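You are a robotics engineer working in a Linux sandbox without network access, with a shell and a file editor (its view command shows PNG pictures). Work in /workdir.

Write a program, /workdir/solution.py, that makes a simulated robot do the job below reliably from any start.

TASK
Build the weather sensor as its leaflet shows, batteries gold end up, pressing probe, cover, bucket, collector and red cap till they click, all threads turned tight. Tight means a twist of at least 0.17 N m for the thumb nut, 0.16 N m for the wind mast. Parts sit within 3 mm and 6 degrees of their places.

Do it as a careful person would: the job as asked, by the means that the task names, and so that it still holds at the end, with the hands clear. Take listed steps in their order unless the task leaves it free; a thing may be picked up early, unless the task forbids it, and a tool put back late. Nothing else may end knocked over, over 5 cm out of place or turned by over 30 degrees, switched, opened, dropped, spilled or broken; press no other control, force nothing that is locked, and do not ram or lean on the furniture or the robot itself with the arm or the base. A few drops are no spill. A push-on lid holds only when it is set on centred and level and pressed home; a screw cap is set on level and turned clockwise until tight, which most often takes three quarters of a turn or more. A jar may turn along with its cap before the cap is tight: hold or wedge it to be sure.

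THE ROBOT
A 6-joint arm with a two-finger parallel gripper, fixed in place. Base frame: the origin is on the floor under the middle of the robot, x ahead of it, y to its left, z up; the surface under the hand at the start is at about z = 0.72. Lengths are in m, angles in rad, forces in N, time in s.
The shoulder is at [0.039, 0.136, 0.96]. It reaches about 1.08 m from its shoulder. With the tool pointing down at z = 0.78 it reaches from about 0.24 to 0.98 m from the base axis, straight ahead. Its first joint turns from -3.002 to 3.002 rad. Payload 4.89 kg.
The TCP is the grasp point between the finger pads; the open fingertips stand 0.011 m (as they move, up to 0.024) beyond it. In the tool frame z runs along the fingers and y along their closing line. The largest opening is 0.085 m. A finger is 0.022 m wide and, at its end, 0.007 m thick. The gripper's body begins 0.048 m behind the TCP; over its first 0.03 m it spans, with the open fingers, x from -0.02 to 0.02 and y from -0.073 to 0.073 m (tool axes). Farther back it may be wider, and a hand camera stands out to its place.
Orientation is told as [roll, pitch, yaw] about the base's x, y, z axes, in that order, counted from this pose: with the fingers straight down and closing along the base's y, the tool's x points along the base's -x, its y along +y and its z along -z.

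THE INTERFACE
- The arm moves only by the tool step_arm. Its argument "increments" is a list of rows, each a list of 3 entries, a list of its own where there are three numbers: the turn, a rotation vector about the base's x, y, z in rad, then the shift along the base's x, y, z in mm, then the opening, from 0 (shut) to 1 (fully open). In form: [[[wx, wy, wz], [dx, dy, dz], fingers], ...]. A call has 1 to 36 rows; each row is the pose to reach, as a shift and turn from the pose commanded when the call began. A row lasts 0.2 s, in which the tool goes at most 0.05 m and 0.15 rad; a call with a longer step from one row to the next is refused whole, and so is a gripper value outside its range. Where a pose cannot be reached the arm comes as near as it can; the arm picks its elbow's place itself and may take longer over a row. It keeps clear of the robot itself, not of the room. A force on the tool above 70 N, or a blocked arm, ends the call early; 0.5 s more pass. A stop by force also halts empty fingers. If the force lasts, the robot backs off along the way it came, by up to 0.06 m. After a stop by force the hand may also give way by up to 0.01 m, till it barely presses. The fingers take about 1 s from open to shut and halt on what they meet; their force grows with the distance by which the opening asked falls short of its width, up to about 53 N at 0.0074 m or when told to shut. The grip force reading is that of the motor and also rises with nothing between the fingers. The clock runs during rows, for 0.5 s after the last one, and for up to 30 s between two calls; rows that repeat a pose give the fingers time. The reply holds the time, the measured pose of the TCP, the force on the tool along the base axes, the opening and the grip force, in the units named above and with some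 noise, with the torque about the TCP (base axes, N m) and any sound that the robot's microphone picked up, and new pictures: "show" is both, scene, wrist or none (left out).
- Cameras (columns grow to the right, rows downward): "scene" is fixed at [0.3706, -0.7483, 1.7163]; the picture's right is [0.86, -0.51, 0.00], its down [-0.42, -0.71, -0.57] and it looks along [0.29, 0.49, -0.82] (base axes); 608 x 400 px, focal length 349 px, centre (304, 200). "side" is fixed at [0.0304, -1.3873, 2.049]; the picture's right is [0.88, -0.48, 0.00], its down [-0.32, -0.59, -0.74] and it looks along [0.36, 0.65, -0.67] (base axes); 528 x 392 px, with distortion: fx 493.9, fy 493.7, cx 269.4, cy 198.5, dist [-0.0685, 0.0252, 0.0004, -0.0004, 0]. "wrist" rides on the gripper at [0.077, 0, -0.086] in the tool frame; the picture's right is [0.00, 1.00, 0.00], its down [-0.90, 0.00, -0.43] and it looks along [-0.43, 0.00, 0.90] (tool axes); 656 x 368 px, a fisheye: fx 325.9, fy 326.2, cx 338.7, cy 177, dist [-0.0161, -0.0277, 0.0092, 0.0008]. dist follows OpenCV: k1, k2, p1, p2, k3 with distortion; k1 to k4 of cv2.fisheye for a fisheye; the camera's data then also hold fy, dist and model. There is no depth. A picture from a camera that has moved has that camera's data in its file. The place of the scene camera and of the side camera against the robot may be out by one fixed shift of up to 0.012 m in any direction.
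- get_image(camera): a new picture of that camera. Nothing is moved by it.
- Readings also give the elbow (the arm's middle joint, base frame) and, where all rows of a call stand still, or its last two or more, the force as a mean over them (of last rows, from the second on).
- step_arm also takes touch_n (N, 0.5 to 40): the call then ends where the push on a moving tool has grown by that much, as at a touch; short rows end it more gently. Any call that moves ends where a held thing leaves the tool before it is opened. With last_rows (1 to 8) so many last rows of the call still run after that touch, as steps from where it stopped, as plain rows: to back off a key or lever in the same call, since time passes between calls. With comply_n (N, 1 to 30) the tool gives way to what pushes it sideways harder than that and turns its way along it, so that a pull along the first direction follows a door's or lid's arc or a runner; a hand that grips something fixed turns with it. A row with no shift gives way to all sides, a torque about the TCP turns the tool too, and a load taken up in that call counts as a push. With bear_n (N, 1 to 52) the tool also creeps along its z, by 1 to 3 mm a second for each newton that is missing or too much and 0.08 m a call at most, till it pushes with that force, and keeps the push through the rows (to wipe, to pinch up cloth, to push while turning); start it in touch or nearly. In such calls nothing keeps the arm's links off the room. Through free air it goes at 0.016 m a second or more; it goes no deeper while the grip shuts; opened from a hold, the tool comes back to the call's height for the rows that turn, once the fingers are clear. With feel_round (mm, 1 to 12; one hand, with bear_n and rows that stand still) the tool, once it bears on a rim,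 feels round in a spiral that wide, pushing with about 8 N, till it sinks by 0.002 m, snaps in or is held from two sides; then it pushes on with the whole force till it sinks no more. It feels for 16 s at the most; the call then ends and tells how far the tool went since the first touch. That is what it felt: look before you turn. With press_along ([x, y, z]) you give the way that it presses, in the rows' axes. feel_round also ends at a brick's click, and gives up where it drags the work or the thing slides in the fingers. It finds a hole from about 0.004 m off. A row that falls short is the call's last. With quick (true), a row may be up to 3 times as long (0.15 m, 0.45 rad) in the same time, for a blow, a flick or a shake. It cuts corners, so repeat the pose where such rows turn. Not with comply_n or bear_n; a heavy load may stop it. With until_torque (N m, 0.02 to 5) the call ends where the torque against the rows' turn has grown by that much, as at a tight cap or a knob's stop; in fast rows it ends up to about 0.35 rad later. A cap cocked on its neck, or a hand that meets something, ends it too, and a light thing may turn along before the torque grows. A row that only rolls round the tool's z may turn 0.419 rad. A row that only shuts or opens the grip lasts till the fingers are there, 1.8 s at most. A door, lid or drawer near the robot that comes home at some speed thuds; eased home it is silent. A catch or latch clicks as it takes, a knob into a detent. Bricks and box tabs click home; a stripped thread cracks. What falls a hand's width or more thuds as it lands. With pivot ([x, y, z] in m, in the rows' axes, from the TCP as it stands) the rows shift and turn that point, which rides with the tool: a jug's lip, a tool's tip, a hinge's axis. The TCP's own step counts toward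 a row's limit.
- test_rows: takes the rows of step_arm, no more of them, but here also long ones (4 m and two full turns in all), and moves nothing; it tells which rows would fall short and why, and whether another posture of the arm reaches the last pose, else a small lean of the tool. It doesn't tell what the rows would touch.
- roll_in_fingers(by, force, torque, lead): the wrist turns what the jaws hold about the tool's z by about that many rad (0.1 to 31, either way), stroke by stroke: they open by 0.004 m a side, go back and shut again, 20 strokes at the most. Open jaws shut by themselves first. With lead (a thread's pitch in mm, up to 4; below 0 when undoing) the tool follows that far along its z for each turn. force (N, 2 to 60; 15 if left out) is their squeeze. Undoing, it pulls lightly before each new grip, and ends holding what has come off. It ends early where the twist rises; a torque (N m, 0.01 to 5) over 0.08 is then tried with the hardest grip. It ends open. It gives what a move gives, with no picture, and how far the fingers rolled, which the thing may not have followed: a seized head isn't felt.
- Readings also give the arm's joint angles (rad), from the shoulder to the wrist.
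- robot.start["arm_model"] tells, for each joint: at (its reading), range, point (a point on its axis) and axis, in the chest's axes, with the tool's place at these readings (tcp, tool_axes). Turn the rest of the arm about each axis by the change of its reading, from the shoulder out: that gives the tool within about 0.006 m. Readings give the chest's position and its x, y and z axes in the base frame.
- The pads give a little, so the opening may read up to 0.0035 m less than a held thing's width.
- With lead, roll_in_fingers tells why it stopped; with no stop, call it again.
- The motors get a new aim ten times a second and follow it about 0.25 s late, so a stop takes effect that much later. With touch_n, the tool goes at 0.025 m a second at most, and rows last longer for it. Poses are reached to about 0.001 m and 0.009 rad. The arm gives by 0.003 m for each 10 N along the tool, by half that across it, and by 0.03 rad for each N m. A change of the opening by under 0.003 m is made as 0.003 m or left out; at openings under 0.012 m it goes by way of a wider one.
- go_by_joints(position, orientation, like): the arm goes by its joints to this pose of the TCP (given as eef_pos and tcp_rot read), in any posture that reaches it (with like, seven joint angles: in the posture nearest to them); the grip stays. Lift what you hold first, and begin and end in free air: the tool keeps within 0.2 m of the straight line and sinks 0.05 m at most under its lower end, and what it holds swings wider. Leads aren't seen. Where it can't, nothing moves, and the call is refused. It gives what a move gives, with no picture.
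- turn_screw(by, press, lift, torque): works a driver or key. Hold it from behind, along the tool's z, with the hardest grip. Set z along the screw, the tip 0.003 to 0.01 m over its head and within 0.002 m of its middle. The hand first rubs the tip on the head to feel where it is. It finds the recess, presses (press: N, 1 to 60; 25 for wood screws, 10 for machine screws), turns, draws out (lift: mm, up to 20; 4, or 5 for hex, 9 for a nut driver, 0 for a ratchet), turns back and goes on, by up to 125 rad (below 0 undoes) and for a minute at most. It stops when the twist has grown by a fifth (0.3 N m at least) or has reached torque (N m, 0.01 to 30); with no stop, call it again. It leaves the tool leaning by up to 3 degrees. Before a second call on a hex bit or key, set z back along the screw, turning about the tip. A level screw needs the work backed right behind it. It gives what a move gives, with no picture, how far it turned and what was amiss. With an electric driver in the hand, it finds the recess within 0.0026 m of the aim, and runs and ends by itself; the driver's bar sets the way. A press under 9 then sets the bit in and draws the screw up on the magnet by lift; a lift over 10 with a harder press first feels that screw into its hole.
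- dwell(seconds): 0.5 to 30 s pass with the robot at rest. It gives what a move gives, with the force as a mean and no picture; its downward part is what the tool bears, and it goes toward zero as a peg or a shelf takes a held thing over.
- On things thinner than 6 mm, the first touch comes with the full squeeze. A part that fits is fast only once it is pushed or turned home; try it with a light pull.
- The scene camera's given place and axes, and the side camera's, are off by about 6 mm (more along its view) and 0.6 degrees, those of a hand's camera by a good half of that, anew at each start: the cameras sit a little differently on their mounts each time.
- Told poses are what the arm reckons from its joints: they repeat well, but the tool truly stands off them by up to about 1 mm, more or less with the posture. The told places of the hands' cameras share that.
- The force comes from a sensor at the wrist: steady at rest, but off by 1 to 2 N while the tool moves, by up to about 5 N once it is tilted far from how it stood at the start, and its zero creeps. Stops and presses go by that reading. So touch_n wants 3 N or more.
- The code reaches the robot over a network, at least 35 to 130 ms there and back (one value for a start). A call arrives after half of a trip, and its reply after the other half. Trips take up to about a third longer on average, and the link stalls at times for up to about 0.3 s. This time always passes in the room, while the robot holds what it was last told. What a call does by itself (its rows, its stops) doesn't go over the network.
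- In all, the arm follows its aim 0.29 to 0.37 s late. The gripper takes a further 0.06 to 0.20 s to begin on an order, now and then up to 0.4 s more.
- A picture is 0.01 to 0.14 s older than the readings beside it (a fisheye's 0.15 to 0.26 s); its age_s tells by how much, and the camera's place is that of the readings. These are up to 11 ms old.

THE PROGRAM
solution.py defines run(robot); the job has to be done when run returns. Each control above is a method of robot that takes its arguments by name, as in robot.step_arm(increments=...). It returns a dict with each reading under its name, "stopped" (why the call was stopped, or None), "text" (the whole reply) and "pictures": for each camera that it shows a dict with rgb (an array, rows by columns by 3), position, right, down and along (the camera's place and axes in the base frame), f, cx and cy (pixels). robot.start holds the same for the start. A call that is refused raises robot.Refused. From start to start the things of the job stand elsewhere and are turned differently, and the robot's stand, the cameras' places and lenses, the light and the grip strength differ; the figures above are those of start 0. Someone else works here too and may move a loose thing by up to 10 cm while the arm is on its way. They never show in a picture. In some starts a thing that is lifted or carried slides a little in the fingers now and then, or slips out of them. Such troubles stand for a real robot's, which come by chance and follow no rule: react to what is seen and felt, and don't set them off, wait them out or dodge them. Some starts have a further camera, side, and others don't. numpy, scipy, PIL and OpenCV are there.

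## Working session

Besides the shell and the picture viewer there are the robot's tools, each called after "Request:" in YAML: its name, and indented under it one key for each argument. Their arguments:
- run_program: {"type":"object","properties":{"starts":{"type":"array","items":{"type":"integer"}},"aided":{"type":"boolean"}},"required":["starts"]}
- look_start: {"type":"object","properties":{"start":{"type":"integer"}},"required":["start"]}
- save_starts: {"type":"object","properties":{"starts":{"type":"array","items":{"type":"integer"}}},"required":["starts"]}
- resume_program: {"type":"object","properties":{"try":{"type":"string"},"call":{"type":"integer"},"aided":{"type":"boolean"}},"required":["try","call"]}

Start 0 reads:
t: 0.0
eef_pos: [0.5214, 0.2055, 1.0781]
tcp_rot: [0.0, 0.0, -0.002]
wrist_force: [0.0, 0.0, 0.0]
wrist_torque: [0.0, 0.0, 0.0]
opening: 0.0853
grip_force: 0.0
joint angles: [0.152, 0.0, 0.0, 1.737, 1.737, 1.571, 0.152]
elbow: [0.0589, 0.007, 1.3851]
chest position: [-0.0001, 0.0001, 0.96]
chest axes: [[1.0, -0.0004, 0.0], [0.0004, 1.0, 0.0], [0.0, 0.0, 1.0]]
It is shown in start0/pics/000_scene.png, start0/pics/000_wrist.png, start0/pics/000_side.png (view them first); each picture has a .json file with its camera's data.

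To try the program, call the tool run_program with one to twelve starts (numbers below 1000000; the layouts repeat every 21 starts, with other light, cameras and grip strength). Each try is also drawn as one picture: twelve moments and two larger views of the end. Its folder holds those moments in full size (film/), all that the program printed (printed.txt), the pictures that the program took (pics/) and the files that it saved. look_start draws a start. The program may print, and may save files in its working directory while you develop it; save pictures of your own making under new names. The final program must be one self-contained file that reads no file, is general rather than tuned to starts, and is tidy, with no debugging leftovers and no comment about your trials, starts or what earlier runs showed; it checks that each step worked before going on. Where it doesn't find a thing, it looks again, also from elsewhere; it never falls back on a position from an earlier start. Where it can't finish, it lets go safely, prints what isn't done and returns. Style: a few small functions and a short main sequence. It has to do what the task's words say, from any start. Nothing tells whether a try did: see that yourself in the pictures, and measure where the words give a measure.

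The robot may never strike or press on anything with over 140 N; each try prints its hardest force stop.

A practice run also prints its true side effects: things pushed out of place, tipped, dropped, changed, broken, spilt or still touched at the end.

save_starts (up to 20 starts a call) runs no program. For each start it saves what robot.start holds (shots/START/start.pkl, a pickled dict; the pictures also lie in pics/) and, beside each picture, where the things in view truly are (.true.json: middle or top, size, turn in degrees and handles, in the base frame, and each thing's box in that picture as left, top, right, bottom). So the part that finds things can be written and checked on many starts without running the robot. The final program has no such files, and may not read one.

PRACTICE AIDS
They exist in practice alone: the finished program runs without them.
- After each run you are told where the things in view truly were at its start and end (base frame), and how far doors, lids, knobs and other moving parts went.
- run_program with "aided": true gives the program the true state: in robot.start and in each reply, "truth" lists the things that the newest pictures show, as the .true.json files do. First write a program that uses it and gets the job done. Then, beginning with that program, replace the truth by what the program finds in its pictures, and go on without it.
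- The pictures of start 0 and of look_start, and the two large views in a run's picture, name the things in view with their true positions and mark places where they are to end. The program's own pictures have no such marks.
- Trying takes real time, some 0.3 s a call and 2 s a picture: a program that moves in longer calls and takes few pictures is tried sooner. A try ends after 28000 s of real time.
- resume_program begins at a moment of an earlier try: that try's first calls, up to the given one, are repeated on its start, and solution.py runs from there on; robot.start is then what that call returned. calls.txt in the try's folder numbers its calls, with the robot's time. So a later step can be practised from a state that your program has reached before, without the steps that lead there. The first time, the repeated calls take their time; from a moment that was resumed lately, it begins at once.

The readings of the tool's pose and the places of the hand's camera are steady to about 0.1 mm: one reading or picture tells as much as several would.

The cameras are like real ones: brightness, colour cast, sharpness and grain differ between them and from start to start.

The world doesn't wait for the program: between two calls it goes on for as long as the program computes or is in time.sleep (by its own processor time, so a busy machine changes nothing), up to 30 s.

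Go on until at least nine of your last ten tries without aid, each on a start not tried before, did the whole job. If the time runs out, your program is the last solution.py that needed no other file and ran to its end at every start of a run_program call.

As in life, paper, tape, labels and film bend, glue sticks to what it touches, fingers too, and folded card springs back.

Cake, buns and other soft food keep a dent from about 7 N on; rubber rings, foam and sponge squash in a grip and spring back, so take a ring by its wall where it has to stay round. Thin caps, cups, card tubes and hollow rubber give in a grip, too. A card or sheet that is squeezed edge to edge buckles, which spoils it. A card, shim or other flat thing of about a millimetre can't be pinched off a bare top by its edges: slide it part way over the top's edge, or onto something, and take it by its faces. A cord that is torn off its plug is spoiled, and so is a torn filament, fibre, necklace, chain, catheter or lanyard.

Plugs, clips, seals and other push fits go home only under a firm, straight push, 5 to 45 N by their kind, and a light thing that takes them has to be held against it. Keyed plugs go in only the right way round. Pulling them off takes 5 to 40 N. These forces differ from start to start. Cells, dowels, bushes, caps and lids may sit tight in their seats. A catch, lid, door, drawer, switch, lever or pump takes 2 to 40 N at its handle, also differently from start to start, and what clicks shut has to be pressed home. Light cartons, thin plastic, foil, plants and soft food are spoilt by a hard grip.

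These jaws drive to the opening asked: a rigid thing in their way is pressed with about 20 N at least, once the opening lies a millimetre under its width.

```bash
cd /workdir; ls -laR . | head -100; cat start0/pics/*.json
```

```text
.:
total 16
drwxr-xr-x  4 agent agent 4096 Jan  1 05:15 .
drwxr-xr-x 22 root  root  4096 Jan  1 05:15 ..
drwxr-xr-x  2 agent agent 4096 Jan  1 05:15 pics
drwxr-xr-x  3 agent agent 4096 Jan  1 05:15 start0

./pics:
total 8
drwxr-xr-x 2 agent agent 4096 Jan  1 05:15 .
drwxr-xr-x 4 agent agent 4096 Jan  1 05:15 ..

./start0:
total 12
drwxr-xr-x 3 agent agent 4096 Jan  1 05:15 .
drwxr-xr-x 4 agent agent 4096 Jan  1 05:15 ..
drwxr-xr-x 2 agent agent 4096 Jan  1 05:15 pics

./start0/pics:
total 1080
drwxr-xr-x 2 agent agent   4096 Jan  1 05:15 .
drwxr-xr-x 3 agent agent   4096 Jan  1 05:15 ..
-rw-r--r-- 1 agent agent    197 Jan  1  1970 000_scene.json
-rw-r--r-- 1 agent agent 428361 Jan  1  1970 000_scene.png
-rw-r--r-- 1 agent agent    275 Jan  1  1970 000_side.json
-rw-r--r-- 1 agent agent 336034 Jan  1  1970 000_side.png
-rw-r--r-- 1 agent agent    274 Jan  1  1970 000_wrist.json
-rw-r--r-- 1 agent agent 312708 Jan  1  1970 000_wrist.png
{"position": [0.3706, -0.7483, 1.7163], "right": [0.8621, -0.5068, 0.0], "down": [-0.4168, -0.709, -0.5688], "along": [0.2883, 0.4903, -0.8225], "f": 348.9, "cx": 304.0, "cy": 200.0, "age_s": 0.09}{"position": [0.0304, -1.3873, 2.049], "right": [0.8767, -0.481, 0.0], "down": [-0.3217, -0.5865, -0.7433], "along": [0.3575, 0.6517, -0.669], "f": 493.9, "cx": 269.4, "cy": 198.5, "fy": 493.7, "dist": [-0.0685, 0.0252, 0.0004, -0.0004, 0], "model": "radial", "age_s": 0.079}{"position": [0.4453, 0.2056, 1.1642], "right": [0.0011, 1.0, -0.0007], "down": [0.9034, -0.0006, 0.4289], "along": [0.4289, -0.0011, -0.9034],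 "f": 325.9, "cx": 338.7, "cy": 177.0, "fy": 326.2, "dist": [-0.0161, -0.0277, 0.0092, 0.0008], "model": "fisheye", "age_s": 0.221}
```

View /workdir/start0/pics/000_scene.png

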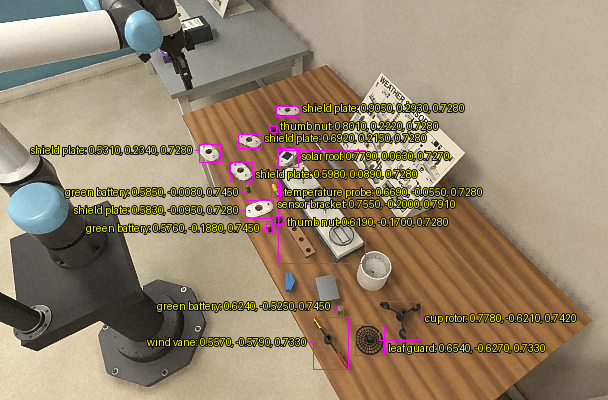

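View /workdir/start0/pics/000_wrist.png

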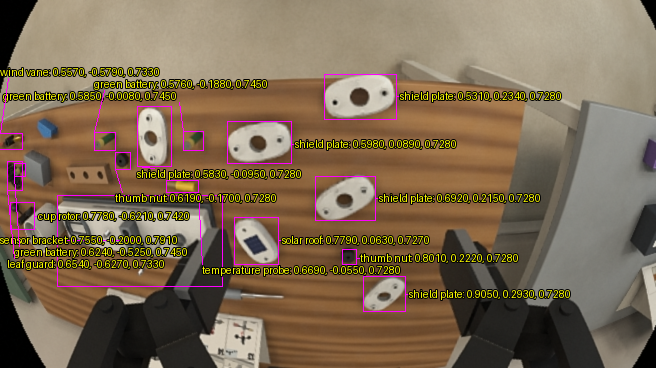

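View /workdir/start0/pics/000_side.png

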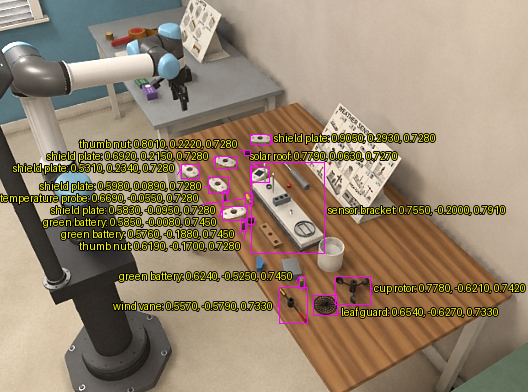

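Request:
save_starts:
  starts: [0,1,2,3,4,5,6,7,8,9,10,11,12,13,14,15,16,17,18,19]

```text
shots/0: start.pkl, pics/000_scene.true.json, pics/000_wrist.true.json, pics/000_side.true.json
shots/1: start.pkl, pics/000_scene.true.json, pics/000_wrist.true.json, pics/000_side.true.json
shots/2: start.pkl, pics/000_scene.true.json, pics/000_wrist.true.json, pics/000_side.true.json
shots/3: start.pkl, pics/000_scene.true.json, pics/000_wrist.true.json, pics/000_side.true.json
shots/4: start.pkl, pics/000_scene.true.json, pics/000_wrist.true.json, pics/000_side.true.json
shots/5: start.pkl, pics/000_scene.true.json, pics/000_wrist.true.json, pics/000_side.true.json
shots/6: start.pkl, pics/000_scene.true.json, pics/000_wrist.true.json, pics/000_side.true.json
shots/7: start.pkl, pics/000_scene.true.json, pics/000_wrist.true.json, pics/000_side.true.json
shots/8: start.pkl, pics/000_scene.true.json, pics/000_wrist.true.json, pics/000_side.true.json
shots/9: start.pkl, pics/000_scene.true.json, pics/000_wrist.true.json, pics/000_side.true.json
shots/10: start.pkl, pics/000_scene.true.json, pics/000_wrist.true.json, pics/000_side.true.json
shots/11: start.pkl, pics/000_scene.true.json, pics/000_wrist.true.json, pics/000_side.true.json
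shots/12: start.pkl, pics/000_scene.true.json, pics/000_wrist.true.json, pics/000_side.true.json
shots/13: start.pkl, pics/000_scene.true.json, pics/000_wrist.true.json, pics/000_side.true.json
shots/14: start.pkl, pics/000_scene.true.json, pics/000_wrist.true.json, pics/000_side.true.json
shots/15: start.pkl, pics/000_scene.true.json, pics/000_wrist.true.json, pics/000_side.true.json
shots/16: start.pkl, pics/000_scene.true.json, pics/000_wrist.true.json, pics/000_side.true.json
shots/17: start.pkl, pics/000_scene.true.json, pics/000_wrist.true.json, pics/000_side.true.json
shots/18: start.pkl, pics/000_scene.true.json, pics/000_wrist.true.json, pics/000_side.true.json
shots/19: start.pkl, pics/000_scene.true.json, pics/000_wrist.true.json, pics/000_side.true.json
```

Request:
look_start:
  start: 1

```text
t: 0.0
eef_pos: [0.6103, -0.0394, 1.0655]
tcp_rot: [0.0, 0.0, 0.0]
wrist_force: [0.0, 0.0, 0.0]
wrist_torque: [0.0, 0.0, 0.0]
opening: 0.0852
grip_force: 0.1
joint angles: [-0.318, 0.117, 0.0, 1.644, 1.763, 1.571, -0.316]
elbow: [0.1101, -0.0088, 1.382]
chest position: [-0.0, 0.0001, 0.9601]
chest axes: [[1.0, 0.0, 0.0], [0.0, 1.0, 0.0], [0.0, 0.0, 1.0]]
pictures: runs/002_start1/pics/000_scene.png, runs/002_start1/pics/000_wrist.png, runs/002_start1/pics/000_side.png
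```

```bash
cd /workdir; ls -R shots/0; python3 -c "
import json
for c in ['scene','wrist','side']:
    d=json.load(open(f'shots/0/pics/000_{c}.true.json'))
    print(c)
    if isinstance(d,dict):
        for k,v in d.items(): print(k,v)
    else:
        for v in d: print(v)
"; python3 -c "
import pickle
d=pickle.load(open('shots/0/start.pkl','rb'))
for k,v in d.items():
    if k!='pictures': print(k,':',v)
    else:
        for c,p in v.items(): print(c,{a:(b if a!='rgb' else b.shape) for a,b in p.items()})
"; nproc; free -g; python3 -V; pip list 2>/dev/null
```

```text
shots/0:
pics
start.pkl

shots/0/pics:
000_scene.json
000_scene.png
000_scene.true.json
000_side.json
000_side.png
000_side.true.json
000_wrist.json
000_wrist.png
000_wrist.true.json
scene
time_s 0.0
things [{'name': 'sensor bracket', 'centre': [0.755, -0.2, 0.791], 'size': [0.39, 0.11, 0.142], 'yaw': -90.0, 'tilt': 0, 'foot_top_z': [0.72, 0.862], 'box': [278, 150, 365, 263]}, {'name': 'shield plate', 'centre': [0.583, -0.095, 0.728], 'size': [0.096, 0.056, 0.015], 'yaw': -7.0, 'tilt': 0, 'foot_top_z': [0.72, 0.735], 'box': [245, 200, 273, 218]}, {'name': 'shield plate', 'centre': [0.598, 0.089, 0.728], 'size': [0.096, 0.056, 0.015], 'yaw': -80.0, 'tilt': 0, 'foot_top_z': [0.72, 0.735], 'box': [230, 162, 252, 181]}, {'name': 'shield plate', 'centre': [0.531, 0.234, 0.728], 'size': [0.096, 0.056, 0.015], 'yaw': -78.0, 'tilt': 0, 'foot_top_z': [0.72, 0.735], 'box': [199, 144, 220, 162]}, {'name': 'shield plate', 'centre': [0.905, 0.293, 0.728], 'size': [0.096, 0.056, 0.015], 'yaw': -33.0, 'tilt': 0, 'foot_top_z': [0.72, 0.735], 'box': [276, 106, 299, 116]}, {'name': 'shield plate', 'centre': [0.692, 0.215, 0.728], 'size': [0.096, 0.056, 0.015], 'yaw': -57.0, 'tilt': 0, 'foot_top_z': [0.72, 0.735], 'box':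 [238, 134, 261, 148]}, {'name': 'solar roof', 'centre': [0.779, 0.063, 0.727], 'size': [0.096, 0.056, 0.014], 'yaw': -154.0, 'tilt': 0, 'foot_top_z': [0.72, 0.734], 'box': [277, 148, 298, 167]}, {'name': 'green battery', 'centre': [0.585, -0.008, 0.745], 'size': [0.014, 0.014, 0.05], 'yaw': 168.0, 'tilt': 0, 'foot_top_z': [0.72, 0.77], 'box': [245, 182, 251, 193]}, {'name': 'green battery', 'centre': [0.576, -0.188, 0.745], 'size': [0.014, 0.014, 0.05], 'yaw': 149.0, 'tilt': 0, 'foot_top_z': [0.72, 0.77], 'box': [266, 221, 272, 233]}, {'name': 'green battery', 'centre': [0.624, -0.525, 0.745], 'size': [0.014, 0.014, 0.05], 'yaw': 175.0, 'tilt': 0, 'foot_top_z': [0.72, 0.77], 'box': [337, 305, 343, 315]}, {'name': 'wind vane', 'centre': [0.557, -0.579, 0.733], 'size': [0.154, 0.021, 0.026], 'yaw': -87.0, 'tilt': 0, 'foot_top_z': [0.72, 0.746], 'handles': [[0.557, -0.572, 0.736]], 'box': [313, 317, 348, 369]}, {'name': 'cup rotor', 'centre': [0.778, -0.621, 0.742], 'size': [0.105, 0.114, 0.044], 'yaw': 1.0, 'tilt': 0, 'foot_top_z': [0.72, 0.764], 'handles': [[0.766, -0.622, 0.757]], 'box': [379, 301, 421, 340]}, {'name': 'leaf guard', 'centre': [0.654, -0.627, 0.733], 'size': [0.078, 0.078, 0.027], 'yaw': 81.0, 'tilt': 0, 'foot_top_z': [0.72, 0.747], 'handles': [[0.654, -0.627, 0.738]], 'box': [355, 325, 384, 355]}, {'name': 'temperature probe', 'centre': [0.669, -0.055, 0.728], 'size': [0.016, 0.016, 0.054], 'yaw': -97.0, 'tilt': 90, 'foot_top_z': [0.72, 0.736], 'box': [271, 183, 280, 197]}, {'name': 'thumb nut', 'centre': [0.801, 0.222, 0.728], 'size': [0.025, 0.025, 0.016], 'yaw': 90.0, 'tilt': 0, 'foot_top_z': [0.72, 0.736], 'box': [270, 126, 276, 132]}, {'name': 'thumb nut', 'centre': [0.619, -0.17, 0.728], 'size': [0.025, 0.025, 0.016], 'yaw': -131.0, 'tilt': 0, 'foot_top_z':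 [0.72, 0.736], 'box': [275, 216, 283, 224]}]
wrist
time_s 0.0
things [{'name': 'sensor bracket', 'centre': [0.755, -0.2, 0.791], 'size': [0.39, 0.11, 0.142], 'yaw': -90.0, 'tilt': 0, 'foot_top_z': [0.72, 0.862], 'box': [57, 195, 222, 286]}, {'name': 'shield plate', 'centre': [0.583, -0.095, 0.728], 'size': [0.096, 0.056, 0.015], 'yaw': -7.0, 'tilt': 0, 'foot_top_z': [0.72, 0.735], 'box': [137, 106, 171, 166]}, {'name': 'shield plate', 'centre': [0.598, 0.089, 0.728], 'size': [0.096, 0.056, 0.015], 'yaw': -80.0, 'tilt': 0, 'foot_top_z': [0.72, 0.735], 'box': [227, 121, 291, 163]}, {'name': 'shield plate', 'centre': [0.531, 0.234, 0.728], 'size': [0.096, 0.056, 0.015], 'yaw': -78.0, 'tilt': 0, 'foot_top_z': [0.72, 0.735], 'box': [324, 74, 396, 119]}, {'name': 'shield plate', 'centre': [0.905, 0.293, 0.728], 'size': [0.096, 0.056, 0.015], 'yaw': -33.0, 'tilt': 0, 'foot_top_z': [0.72, 0.735], 'box': [363, 276, 405, 311]}, {'name': 'shield plate', 'centre': [0.692, 0.215, 0.728], 'size': [0.096, 0.056, 0.015], 'yaw': -57.0, 'tilt': 0, 'foot_top_z': [0.72, 0.735], 'box': [315, 176, 375, 220]}, {'name': 'solar roof', 'centre': [0.779, 0.063, 0.727], 'size': [0.096, 0.056, 0.014], 'yaw': -154.0, 'tilt': 0, 'foot_top_z': [0.72, 0.734], 'box': [234, 217, 278, 264]}, {'name': 'green battery', 'centre': [0.585, -0.008, 0.745], 'size': [0.014, 0.014, 0.05], 'yaw': 168.0, 'tilt': 0, 'foot_top_z': [0.72, 0.77], 'box': [183, 131, 203, 150]}, {'name': 'green battery', 'centre': [0.576, -0.188, 0.745], 'size': [0.014, 0.014, 0.05], 'yaw': 149.0, 'tilt': 0, 'foot_top_z': [0.72, 0.77], 'box': [94, 132, 115, 150]}, {'name': 'green battery', 'centre': [0.624, -0.525, 0.745], 'size': [0.014, 0.014, 0.05], 'yaw': 175.0, 'tilt': 0, 'foot_top_z': [0.72, 0.77], 'box': [14, 163, 25, 176]}, {'name':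 'wind vane', 'centre': [0.557, -0.579, 0.733], 'size': [0.154, 0.021, 0.026], 'yaw': -87.0, 'tilt': 0, 'foot_top_z': [0.72, 0.746], 'handles': [[0.557, -0.572, 0.736]], 'box': [-5, 133, 22, 149]}, {'name': 'cup rotor', 'centre': [0.778, -0.621, 0.742], 'size': [0.105, 0.114, 0.044], 'yaw': 1.0, 'tilt': 0, 'foot_top_z': [0.72, 0.764], 'handles': [[0.766, -0.622, 0.757]], 'box': [10, 202, 34, 229]}, {'name': 'leaf guard', 'centre': [0.654, -0.627, 0.733], 'size': [0.078, 0.078, 0.027], 'yaw': 81.0, 'tilt': 0, 'foot_top_z': [0.72, 0.747], 'handles': [[0.654, -0.627, 0.738]], 'box': [7, 161, 22, 190]}, {'name': 'temperature probe', 'centre': [0.669, -0.055, 0.728], 'size': [0.016, 0.016, 0.054], 'yaw': -97.0, 'tilt': 90, 'foot_top_z': [0.72, 0.736], 'box': [166, 180, 198, 192]}, {'name': 'thumb nut', 'centre': [0.801, 0.222, 0.728], 'size': [0.025, 0.025, 0.016], 'yaw': 90.0, 'tilt': 0, 'foot_top_z': [0.72, 0.736], 'box': [342, 249, 356, 264]}, {'name': 'thumb nut', 'centre': [0.619, -0.17, 0.728], 'size': [0.025, 0.025, 0.016], 'yaw': -131.0, 'tilt': 0, 'foot_top_z': [0.72, 0.736], 'box': [115, 152, 130, 169]}]
side
time_s 0.0
things [{'name': 'sensor bracket', 'centre': [0.755, -0.2, 0.791], 'size': [0.39, 0.11, 0.142], 'yaw': -90.0, 'tilt': 0, 'foot_top_z': [0.72, 0.862], 'box': [251, 162, 324, 253]}, {'name': 'shield plate', 'centre': [0.583, -0.095, 0.728], 'size': [0.096, 0.056, 0.015], 'yaw': -7.0, 'tilt': 0, 'foot_top_z': [0.72, 0.735], 'box': [222, 206, 247, 220]}, {'name': 'shield plate', 'centre': [0.598, 0.089, 0.728], 'size': [0.096, 0.056, 0.015], 'yaw': -80.0, 'tilt': 0, 'foot_top_z': [0.72, 0.735], 'box': [208, 177, 228, 193]}, {'name': 'shield plate', 'centre': [0.531, 0.234, 0.728], 'size': [0.096, 0.056, 0.015], 'yaw': -78.0, 'tilt': 0, 'foot_top_z': [0.72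, 0.735], 'box': [181, 164, 199, 178]}, {'name': 'shield plate', 'centre': [0.905, 0.293, 0.728], 'size': [0.096, 0.056, 0.015], 'yaw': -33.0, 'tilt': 0, 'foot_top_z': [0.72, 0.735], 'box': [250, 134, 270, 144]}, {'name': 'shield plate', 'centre': [0.692, 0.215, 0.728], 'size': [0.096, 0.056, 0.015], 'yaw': -57.0, 'tilt': 0, 'foot_top_z': [0.72, 0.735], 'box': [215, 156, 236, 168]}, {'name': 'solar roof', 'centre': [0.779, 0.063, 0.727], 'size': [0.096, 0.056, 0.014], 'yaw': -154.0, 'tilt': 0, 'foot_top_z': [0.72, 0.734], 'box': [250, 167, 269, 182]}, {'name': 'green battery', 'centre': [0.585, -0.008, 0.745], 'size': [0.014, 0.014, 0.05], 'yaw': 168.0, 'tilt': 0, 'foot_top_z': [0.72, 0.77], 'box': [223, 190, 227, 201]}, {'name': 'green battery', 'centre': [0.576, -0.188, 0.745], 'size': [0.014, 0.014, 0.05], 'yaw': 149.0, 'tilt': 0, 'foot_top_z': [0.72, 0.77], 'box': [241, 219, 245, 231]}, {'name': 'green battery', 'centre': [0.624, -0.525, 0.745], 'size': [0.014, 0.014, 0.05], 'yaw': 175.0, 'tilt': 0, 'foot_top_z': [0.72, 0.77], 'box': [299, 276, 304, 288]}, {'name': 'wind vane', 'centre': [0.557, -0.579, 0.733], 'size': [0.154, 0.021, 0.026], 'yaw': -87.0, 'tilt': 0, 'foot_top_z': [0.72, 0.746], 'handles': [[0.557, -0.572, 0.736]], 'box': [279, 287, 307, 323]}, {'name': 'cup rotor', 'centre': [0.778, -0.621, 0.742], 'size': [0.105, 0.114, 0.044], 'yaw': 1.0, 'tilt': 0, 'foot_top_z': [0.72, 0.764], 'handles': [[0.766, -0.622, 0.757]], 'box': [335, 276, 370, 304]}, {'name': 'leaf guard', 'centre': [0.654, -0.627, 0.733], 'size': [0.078, 0.078, 0.027], 'yaw': 81.0, 'tilt': 0, 'foot_top_z': [0.72, 0.747], 'handles': [[0.654, -0.627, 0.738]], 'box': [313, 295, 337, 315]}, {'name': 'temperature probe', 'centre': [0.669, -0.055, 0.728], 'size': [0.016, 0.016, 0.054], 'yaw':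 -97.0, 'tilt': 90, 'foot_top_z': [0.72, 0.736], 'box': [245, 193, 252, 204]}, {'name': 'thumb nut', 'centre': [0.801, 0.222, 0.728], 'size': [0.025, 0.025, 0.016], 'yaw': 90.0, 'tilt': 0, 'foot_top_z': [0.72, 0.736], 'box': [244, 150, 250, 155]}, {'name': 'thumb nut', 'centre': [0.619, -0.17, 0.728], 'size': [0.025, 0.025, 0.016], 'yaw': -131.0, 'tilt': 0, 'foot_top_z': [0.72, 0.736], 'box': [247, 217, 254, 224]}]
stopped : None
text : t: 0.0
eef_pos: [0.5214, 0.2055, 1.0781]
tcp_rot: [0.0, 0.0, -0.002]
wrist_force: [0.0, 0.0, 0.0]
wrist_torque: [0.0, 0.0, 0.0]
opening: 0.0853
grip_force: 0.0
joint angles: [0.152, 0.0, 0.0, 1.737, 1.737, 1.571, 0.152]
elbow: [0.0589, 0.007, 1.3851]
chest position: [-0.0001, 0.0001, 0.96]
chest axes: [[1.0, -0.0004, 0.0], [0.0004, 1.0, 0.0], [0.0, 0.0, 1.0]]
t : 0.0
eef_pos : [0.5214, 0.2055, 1.0781]
tcp_rot : [0.0, 0.0, -0.002]
wrist_force : [0.0, 0.0, 0.0]
wrist_torque : [0.0, 0.0, 0.0]
opening : 0.0853
grip_force : 0.0
joint angles : [0.152, 0.0, 0.0, 1.737, 1.737, 1.571, 0.152]
elbow : [0.0589, 0.007, 1.3851]
chest position : [-0.0001, 0.0001, 0.96]
chest axes : [[1.0, -0.0004, 0.0], [0.0004, 1.0, 0.0], [0.0, 0.0, 1.0]]
scene {'position': array([ 0.3706, -0.7483,  1.7163]), 'right': array([ 0.8621, -0.5068,  0.    ]), 'down': array([-0.4168, -0.709 , -0.5688]), 'along': array([ 0.2883,  0.4903, -0.8225]), 'f': 348.9, 'cx': 304.0, 'cy': 200.0, 'age_s': 0.09, 'rgb': (400, 608, 3)}
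wrist {'position': array([0.4453, 0.2056, 1.1642]), 'right': array([ 1.1e-03,  1.0e+00, -7.0e-04]), 'down': array([ 9.034e-01, -6.000e-04,  4.289e-01]), 'along': array([ 0.4289, -0.0011, -0.9034]), 'f': 325.9, 'cx': 338.7, 'cy': 177.0, 'fy': 326.2, 'dist': array([-0.0161, -0.0277,  0.0092,  0.0008]), 'model': 'fisheye', 'age_s': 0.221, 'rgb': (368, 656, 3)}
side {'position': array([ 0.0304, -1.3873,  2.049 ]), 'right': array([ 0.8767, -0.481 ,  0.    ]), 'down': array([-0.3217, -0.5865, -0.7433]), 'along': array([ 0.3575,  0.6517, -0.669 ]), 'f': 493.9, 'cx': 269.4, 'cy': 198.5, 'fy': 493.7, 'dist': array([-0.0685,  0.0252,  0.0004, -0.0004,  0.    ]), 'model': 'radial', 'age_s': 0.079, 'rgb': (392, 528, 3)}
arm_model : {'at': [0.15097, 0.00087, 0.0, 1.73608, 1.73713, 1.5708, 0.15167], 'range': [[-2.96706, 2.96706], [-1.65806, 1.95477], [0.0, 0.0], [0.03491, 2.86234], [-1.15192, 4.76475], [-2.96706, 2.96706], [-3.05433, 3.05433]], 'point': [[0.06, 0.0, 0.0], [0.0392, 0.1364, 0.0], [0.0392, 0.1364, 0.0], [0.0593, 0.007, 0.425], [0.4415, 0.0651, 0.3602], [0.4224, 0.1907, 0.3602], [0.5213, 0.2057, 0.2602]], 'axis': [[0.0, 0.0, 1.0], [-0.1504, 0.9886, 0.0], [0.0, 0.0, 0.0], [-0.1504, 0.9886, 0.0], [0.1504, -0.9886, 0.0], [-0.9886, -0.1504, -0.0003], [0.0003, 0.0, -1.0]], 'slides': [False, False, False, False, False, False, False], 'tcp': [0.5213, 0.2057, 0.1182], 'tool_axes': [[-1.0, 0.0006, -0.0003], [0.0006, 1.0, 0.0], [0.0003, 0.0, -1.0]]}
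2
               total        used        free      shared  buff/cache   available
Mem:               3           0           3           0           0           3
Swap:              0           0           0
Python 3.13.15
```

View /workdir/runs/002_start1/pics/000_scene.png

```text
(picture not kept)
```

```bash
cd /workdir; mkdir -p v; cat > survey.py <<'E'
import json,pickle,numpy as np,cv2
for s in range(20):
    d=pickle.load(open(f'shots/{s}/start.pkl','rb'))
    th={}
    L=[]
    for c in ['scene','wrist','side']:
        try: t=json.load(open(f'shots/{s}/pics/000_{c}.true.json'))['things']
        except: continue
        for x in t:
            k=(x['name'],tuple(x['centre']))
            if k not in th: th[k]=x
    b=[x for x in th.values() if x['name']=='sensor bracket'][0]
    print(s,d['eef_pos'],d['tcp_rot'],'bracket',b['centre'],b['yaw'],b['size'],[ (c,p['rgb'].shape[:2],round(p['f'])) for c,p in d['pictures'].items()], d['pictures']['wrist'].get('model'), np.round(d['pictures']['wrist']['position']-d['eef_pos'],3), d['pictures']['scene']['position'])
    from collections import Counter
    print('   ',dict(Counter(x['name'] for x in th.values())))
E
python3 survey.py
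python3 - <<'E'
import pickle,numpy as np,cv2
for g in range(2):
    ims=[]
    for s in range(g*10,g*10+10):
        d=pickle.load(open(f'/workdir/shots/{s}/start.pkl','rb'))
        im=d['pictures']['scene']['rgb']
        im=cv2.resize(im,(608,400)).copy()
        cv2.putText(im,str(s),(5,25),0,1,(255,0,0),2)
        ims.append(im)
    ims+= [np.zeros_like(im)]*2
    M=np.vstack([np.hstack(ims[i*3:i*3+3]) for i in range(4)])
    cv2.imwrite(f'/workdir/v/scenes{g}.png',M[...,::-1])
E
```

```text
0 [0.5214, 0.2055, 1.0781] [0.0, 0.0, -0.002] bracket [0.755, -0.2, 0.791] -90.0 [0.39, 0.11, 0.142] [('scene', (400, 608), 349), ('wrist', (368, 656), 326), ('side', (392, 528), 494)] fisheye [-0.076  0.     0.086] [ 0.3706 -0.7483  1.7163]
    {'sensor bracket': 1, 'shield plate': 5, 'solar roof': 1, 'green battery': 3, 'wind vane': 1, 'cup rotor': 1, 'leaf guard': 1, 'temperature probe': 1, 'thumb nut': 2}
1 [0.6103, -0.0394, 1.0655] [0.0, 0.0, 0.0] bracket [0.675, -0.392, 0.791] -135.0 [0.39, 0.11, 0.142] [('scene', (400, 608), 550), ('wrist', (368, 656), 326), ('side', (392, 528), 464)] fisheye [-0.077 -0.     0.086] [1.1628 0.7013 1.557 ]
    {'sensor bracket': 1, 'shield plate': 5, 'solar roof': 1, 'green battery': 3, 'wind vane': 1, 'cup rotor': 1, 'leaf guard': 1, 'temperature probe': 1, 'thumb nut': 2}
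2 [0.3224, -0.3264, 1.026] [0.0, 0.0, 0.0] bracket [0.655, -0.2, 0.791] -90.0 [0.39, 0.11, 0.142] [('scene', (400, 608), 431), ('wrist', (368, 656), 326), ('side', (392, 528), 494)] fisheye [-0.076 -0.     0.086] [0.2918 0.5886 1.4118]
    {'sensor bracket': 1, 'shield plate': 5, 'solar roof': 1, 'green battery': 3, 'wind vane': 1, 'cup rotor': 1, 'leaf guard': 1, 'temperature probe': 1, 'thumb nut': 2}
3 [0.4634, 0.2696, 1.0589] [0.0, 0.0, 0.0] bracket [0.706, 0.292, 0.791] -89.0 [0.39, 0.11, 0.142] [('scene', (400, 608), 490), ('wrist', (368, 656), 326), ('side', (392, 528), 353)] fisheye [-0.077  0.     0.086] [0.1508 0.7553 1.6642]
    {'sensor bracket': 1, 'shield plate': 5, 'solar roof': 1, 'green battery': 3, 'wind vane': 1, 'cup rotor': 1, 'leaf guard': 1, 'temperature probe': 1, 'thumb nut': 2}
4 [0.5096, -0.0596, 0.9883] [0.0, -0.002, -0.002] bracket [0.723, -0.07, 0.791] -90.0 [0.39, 0.11, 0.142] [('scene', (400, 608), 392), ('wrist', (368, 656), 326), ('side', (392, 528), 494)] fisheye [-0.076  0.     0.086] [0.2383 0.6647 1.572 ]
    {'sensor bracket': 1, 'shield plate': 5, 'solar roof': 1, 'green battery': 3, 'wind vane': 1, 'cup rotor': 1, 'leaf guard': 1, 'temperature probe': 1, 'thumb nut': 2}
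5 [0.3206, -0.4167, 0.9928] [0.0, 0.0, -0.002] bracket [0.522, -0.387, 0.791] -137.0 [0.39, 0.11, 0.142] [('scene', (400, 608), 550), ('wrist', (368, 656), 326), ('side', (392, 528), 494)] fisheye [-0.077 -0.     0.086] [0.9795 0.7695 1.5542]
    {'sensor bracket': 1, 'shield plate': 5, 'solar roof': 1, 'green battery': 3, 'wind vane': 1, 'cup rotor': 1, 'leaf guard': 1, 'temperature probe': 1, 'thumb nut': 2}
6 [0.6013, 0.0102, 1.0368] [0.0, 0.0, 0.0] bracket [0.608, -0.329, 0.791] -134.0 [0.39, 0.11, 0.142] [('scene', (400, 608), 442), ('wrist', (368, 656), 326), ('side', (392, 528), 494)] fisheye [-0.077  0.001  0.086] [-0.2039 -0.311   1.5871]
    {'sensor bracket': 1, 'shield plate': 5, 'solar roof': 1, 'green battery': 3, 'wind vane': 1, 'cup rotor': 1, 'leaf guard': 1, 'temperature probe': 1, 'thumb nut': 2}
7 [0.5095, -0.0982, 0.9746] [0.0, 0.002, 0.0] bracket [0.742, -0.329, 0.791] -135.0 [0.39, 0.11, 0.142] [('scene', (400, 608), 397), ('wrist', (368, 656), 326), ('side', (392, 528), 401)] fisheye [-0.077  0.001  0.086] [1.0307 0.5874 1.3906]
    {'sensor bracket': 1, 'shield plate': 5, 'solar roof': 1, 'green battery': 3, 'wind vane': 1, 'cup rotor': 1, 'leaf guard': 1, 'temperature probe': 1, 'thumb nut': 2}
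8 [0.2998, 0.3219, 0.9913] [0.0, 0.0, 0.002] bracket [0.534, 0.251, 0.791] -45.0 [0.39, 0.11, 0.142] [('scene', (400, 608), 397), ('wrist', (368, 656), 326), ('side', (392, 528), 494)] fisheye [-0.076  0.     0.086] [ 0.4936 -0.5248  1.5909]
    {'sensor bracket': 1, 'shield plate': 5, 'solar roof': 1, 'green battery': 3, 'wind vane': 1, 'cup rotor': 1, 'leaf guard': 1, 'temperature probe': 1, 'thumb nut': 2}
9 [0.5603, 0.0088, 1.0368] [0.0, 0.0, 0.0] bracket [0.705, -0.05, 0.791] -90.0 [0.39, 0.11, 0.142] [('scene', (400, 608), 364), ('wrist', (368, 656), 326), ('side', (392, 528), 331)] fisheye [-0.076 -0.001  0.086] [ 0.4298 -0.6754  1.6643]
    {'sensor bracket': 1, 'shield plate': 5, 'solar roof': 1, 'green battery': 3, 'wind vane': 1, 'cup rotor': 1, 'leaf guard': 1, 'temperature probe': 1, 'thumb nut': 2}
10 [0.4295, -0.0895, 1.064] [0.0, 0.0, -0.002] bracket [0.697, 0.246, 0.791] -91.0 [0.39, 0.11, 0.142] [('scene', (400, 608), 501), ('wrist', (368, 656), 326), ('side', (392, 528), 494)] fisheye [-0.077 -0.001  0.086] [0.0506 1.1636 1.6813]
    {'sensor bracket': 1, 'shield plate': 5, 'solar roof': 1, 'green battery': 3, 'wind vane': 1, 'cup rotor': 1, 'leaf guard': 1, 'temperature probe': 1, 'thumb nut': 2}
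11 [0.2518, -0.468, 1.039] [0.002, 0.002, 0.0] bracket [0.726, -0.324, 0.791] 47.0 [0.39, 0.11, 0.142] [('scene', (400, 608), 482), ('wrist', (368, 656), 326), ('side', (392, 528), 494)] fisheye [-0.076  0.001  0.086] [0.6546 0.5638 1.598 ]
    {'sensor bracket': 1, 'shield plate': 5, 'solar roof': 1, 'green battery': 3, 'wind vane': 1, 'cup rotor': 1, 'leaf guard': 1, 'temperature probe': 1, 'thumb nut': 2}
12 [0.2637, -0.4099, 1.0711] [-0.002, 0.0, 0.0] bracket [0.746, -0.322, 0.791] -135.0 [0.39, 0.11, 0.142] [('scene', (400, 608), 546), ('wrist', (368, 656), 326), ('side', (392, 528), 355)] fisheye [-0.076  0.     0.086] [-0.0521 -0.686   1.9474]
    {'sensor bracket': 1, 'shield plate': 5, 'solar roof': 1, 'green battery': 3, 'wind vane': 1, 'cup rotor': 1, 'leaf guard': 1, 'temperature probe': 1, 'thumb nut': 2}
13 [0.5628, -0.1338, 0.9806] [-0.002, -0.002, 0.0] bracket [0.705, -0.05, 0.791] -90.0 [0.39, 0.11, 0.142] [('scene', (400, 608), 434), ('wrist', (368, 656), 326), ('side', (392, 528), 372)] fisheye [-0.076  0.     0.086] [0.2935 0.6626 1.4916]
    {'sensor bracket': 1, 'shield plate': 5, 'solar roof': 1, 'green battery': 3, 'wind vane': 1, 'cup rotor': 1, 'leaf guard': 1, 'temperature probe': 1, 'thumb nut': 2}
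14 [0.3722, 0.3036, 1.0378] [0.0, 0.002, 0.0] bracket [0.534, 0.18, 0.791] -45.0 [0.39, 0.11, 0.142] [('scene', (400, 608), 394), ('wrist', (368, 656), 326), ('side', (392, 528), 494)] fisheye [-0.077 -0.     0.086] [ 0.7227 -0.6958  1.4007]
    {'sensor bracket': 1, 'shield plate': 5, 'solar roof': 1, 'green battery': 3, 'wind vane': 1, 'cup rotor': 1, 'leaf guard': 1, 'temperature probe': 1, 'thumb nut': 2}
15 [0.2487, -0.547, 0.9769] [0.002, 0.0, -0.002] bracket [0.68, -0.473, 0.791] -139.0 [0.39, 0.11, 0.142] [('scene', (400, 608), 550), ('wrist', (368, 656), 326), ('side', (392, 528), 375)] fisheye [-0.077 -0.001  0.086] [0.6907 0.7251 1.6157]
    {'sensor bracket': 1, 'shield plate': 5, 'solar roof': 1, 'green battery': 3, 'wind vane': 1, 'cup rotor': 1, 'leaf guard': 1, 'temperature probe': 1, 'thumb nut': 2}
16 [0.3446, -0.5097, 0.9827] [0.0, 0.0, -0.002] bracket [0.675, -0.392, 0.791] -135.0 [0.39, 0.11, 0.142] [('scene', (400, 608), 381), ('wrist', (368, 656), 326), ('side', (392, 528), 494)] fisheye [-0.078  0.     0.086] [0.7561 0.4494 1.5087]
    {'sensor bracket': 1, 'shield plate': 5, 'solar roof': 1, 'green battery': 3, 'wind vane': 1, 'cup rotor': 1, 'leaf guard': 1, 'temperature probe': 1, 'thumb nut': 2}
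17 [0.3182, -0.4594, 1.002] [0.0, 0.0, 0.0] bracket [0.675, -0.463, 0.791] -135.0 [0.39, 0.11, 0.142] [('scene', (400, 608), 435), ('wrist', (368, 656), 326), ('side', (392, 528), 494)] fisheye [-0.077 -0.001  0.086] [0.8137 0.4902 1.4024]
    {'sensor bracket': 1, 'shield plate': 5, 'solar roof': 1, 'green battery': 3, 'wind vane': 1, 'cup rotor': 1, 'leaf guard': 1, 'temperature probe': 1, 'thumb nut': 2}
18 [0.5789, -0.0941, 1.043] [0.0, 0.0, 0.002] bracket [0.707, 0.135, 0.791] -91.0 [0.39, 0.11, 0.142] [('scene', (400, 608), 453), ('wrist', (368, 656), 326), ('side', (392, 528), 352)] fisheye [-0.077  0.     0.086] [0.3319 0.9422 1.996 ]
    {'sensor bracket': 1, 'shield plate': 5, 'solar roof': 1, 'green battery': 3, 'wind vane': 1, 'cup rotor': 1, 'leaf guard': 1, 'temperature probe': 1, 'thumb nut': 2}
19 [0.4171, 0.3395, 1.0648] [0.0, 0.0, 0.0] bracket [0.534, 0.251, 0.791] -45.0 [0.39, 0.11, 0.142] [('scene', (400, 608), 467), ('wrist', (368, 656), 326), ('side', (392, 528), 494)] fisheye [-0.076 -0.     0.086] [ 0.6934 -0.562   1.6118]
    {'sensor bracket': 1, 'shield plate': 5, 'solar roof': 1, 'green battery': 3, 'wind vane': 1, 'cup rotor': 1, 'leaf guard': 1, 'temperature probe': 1, 'thumb nut': 2}
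```

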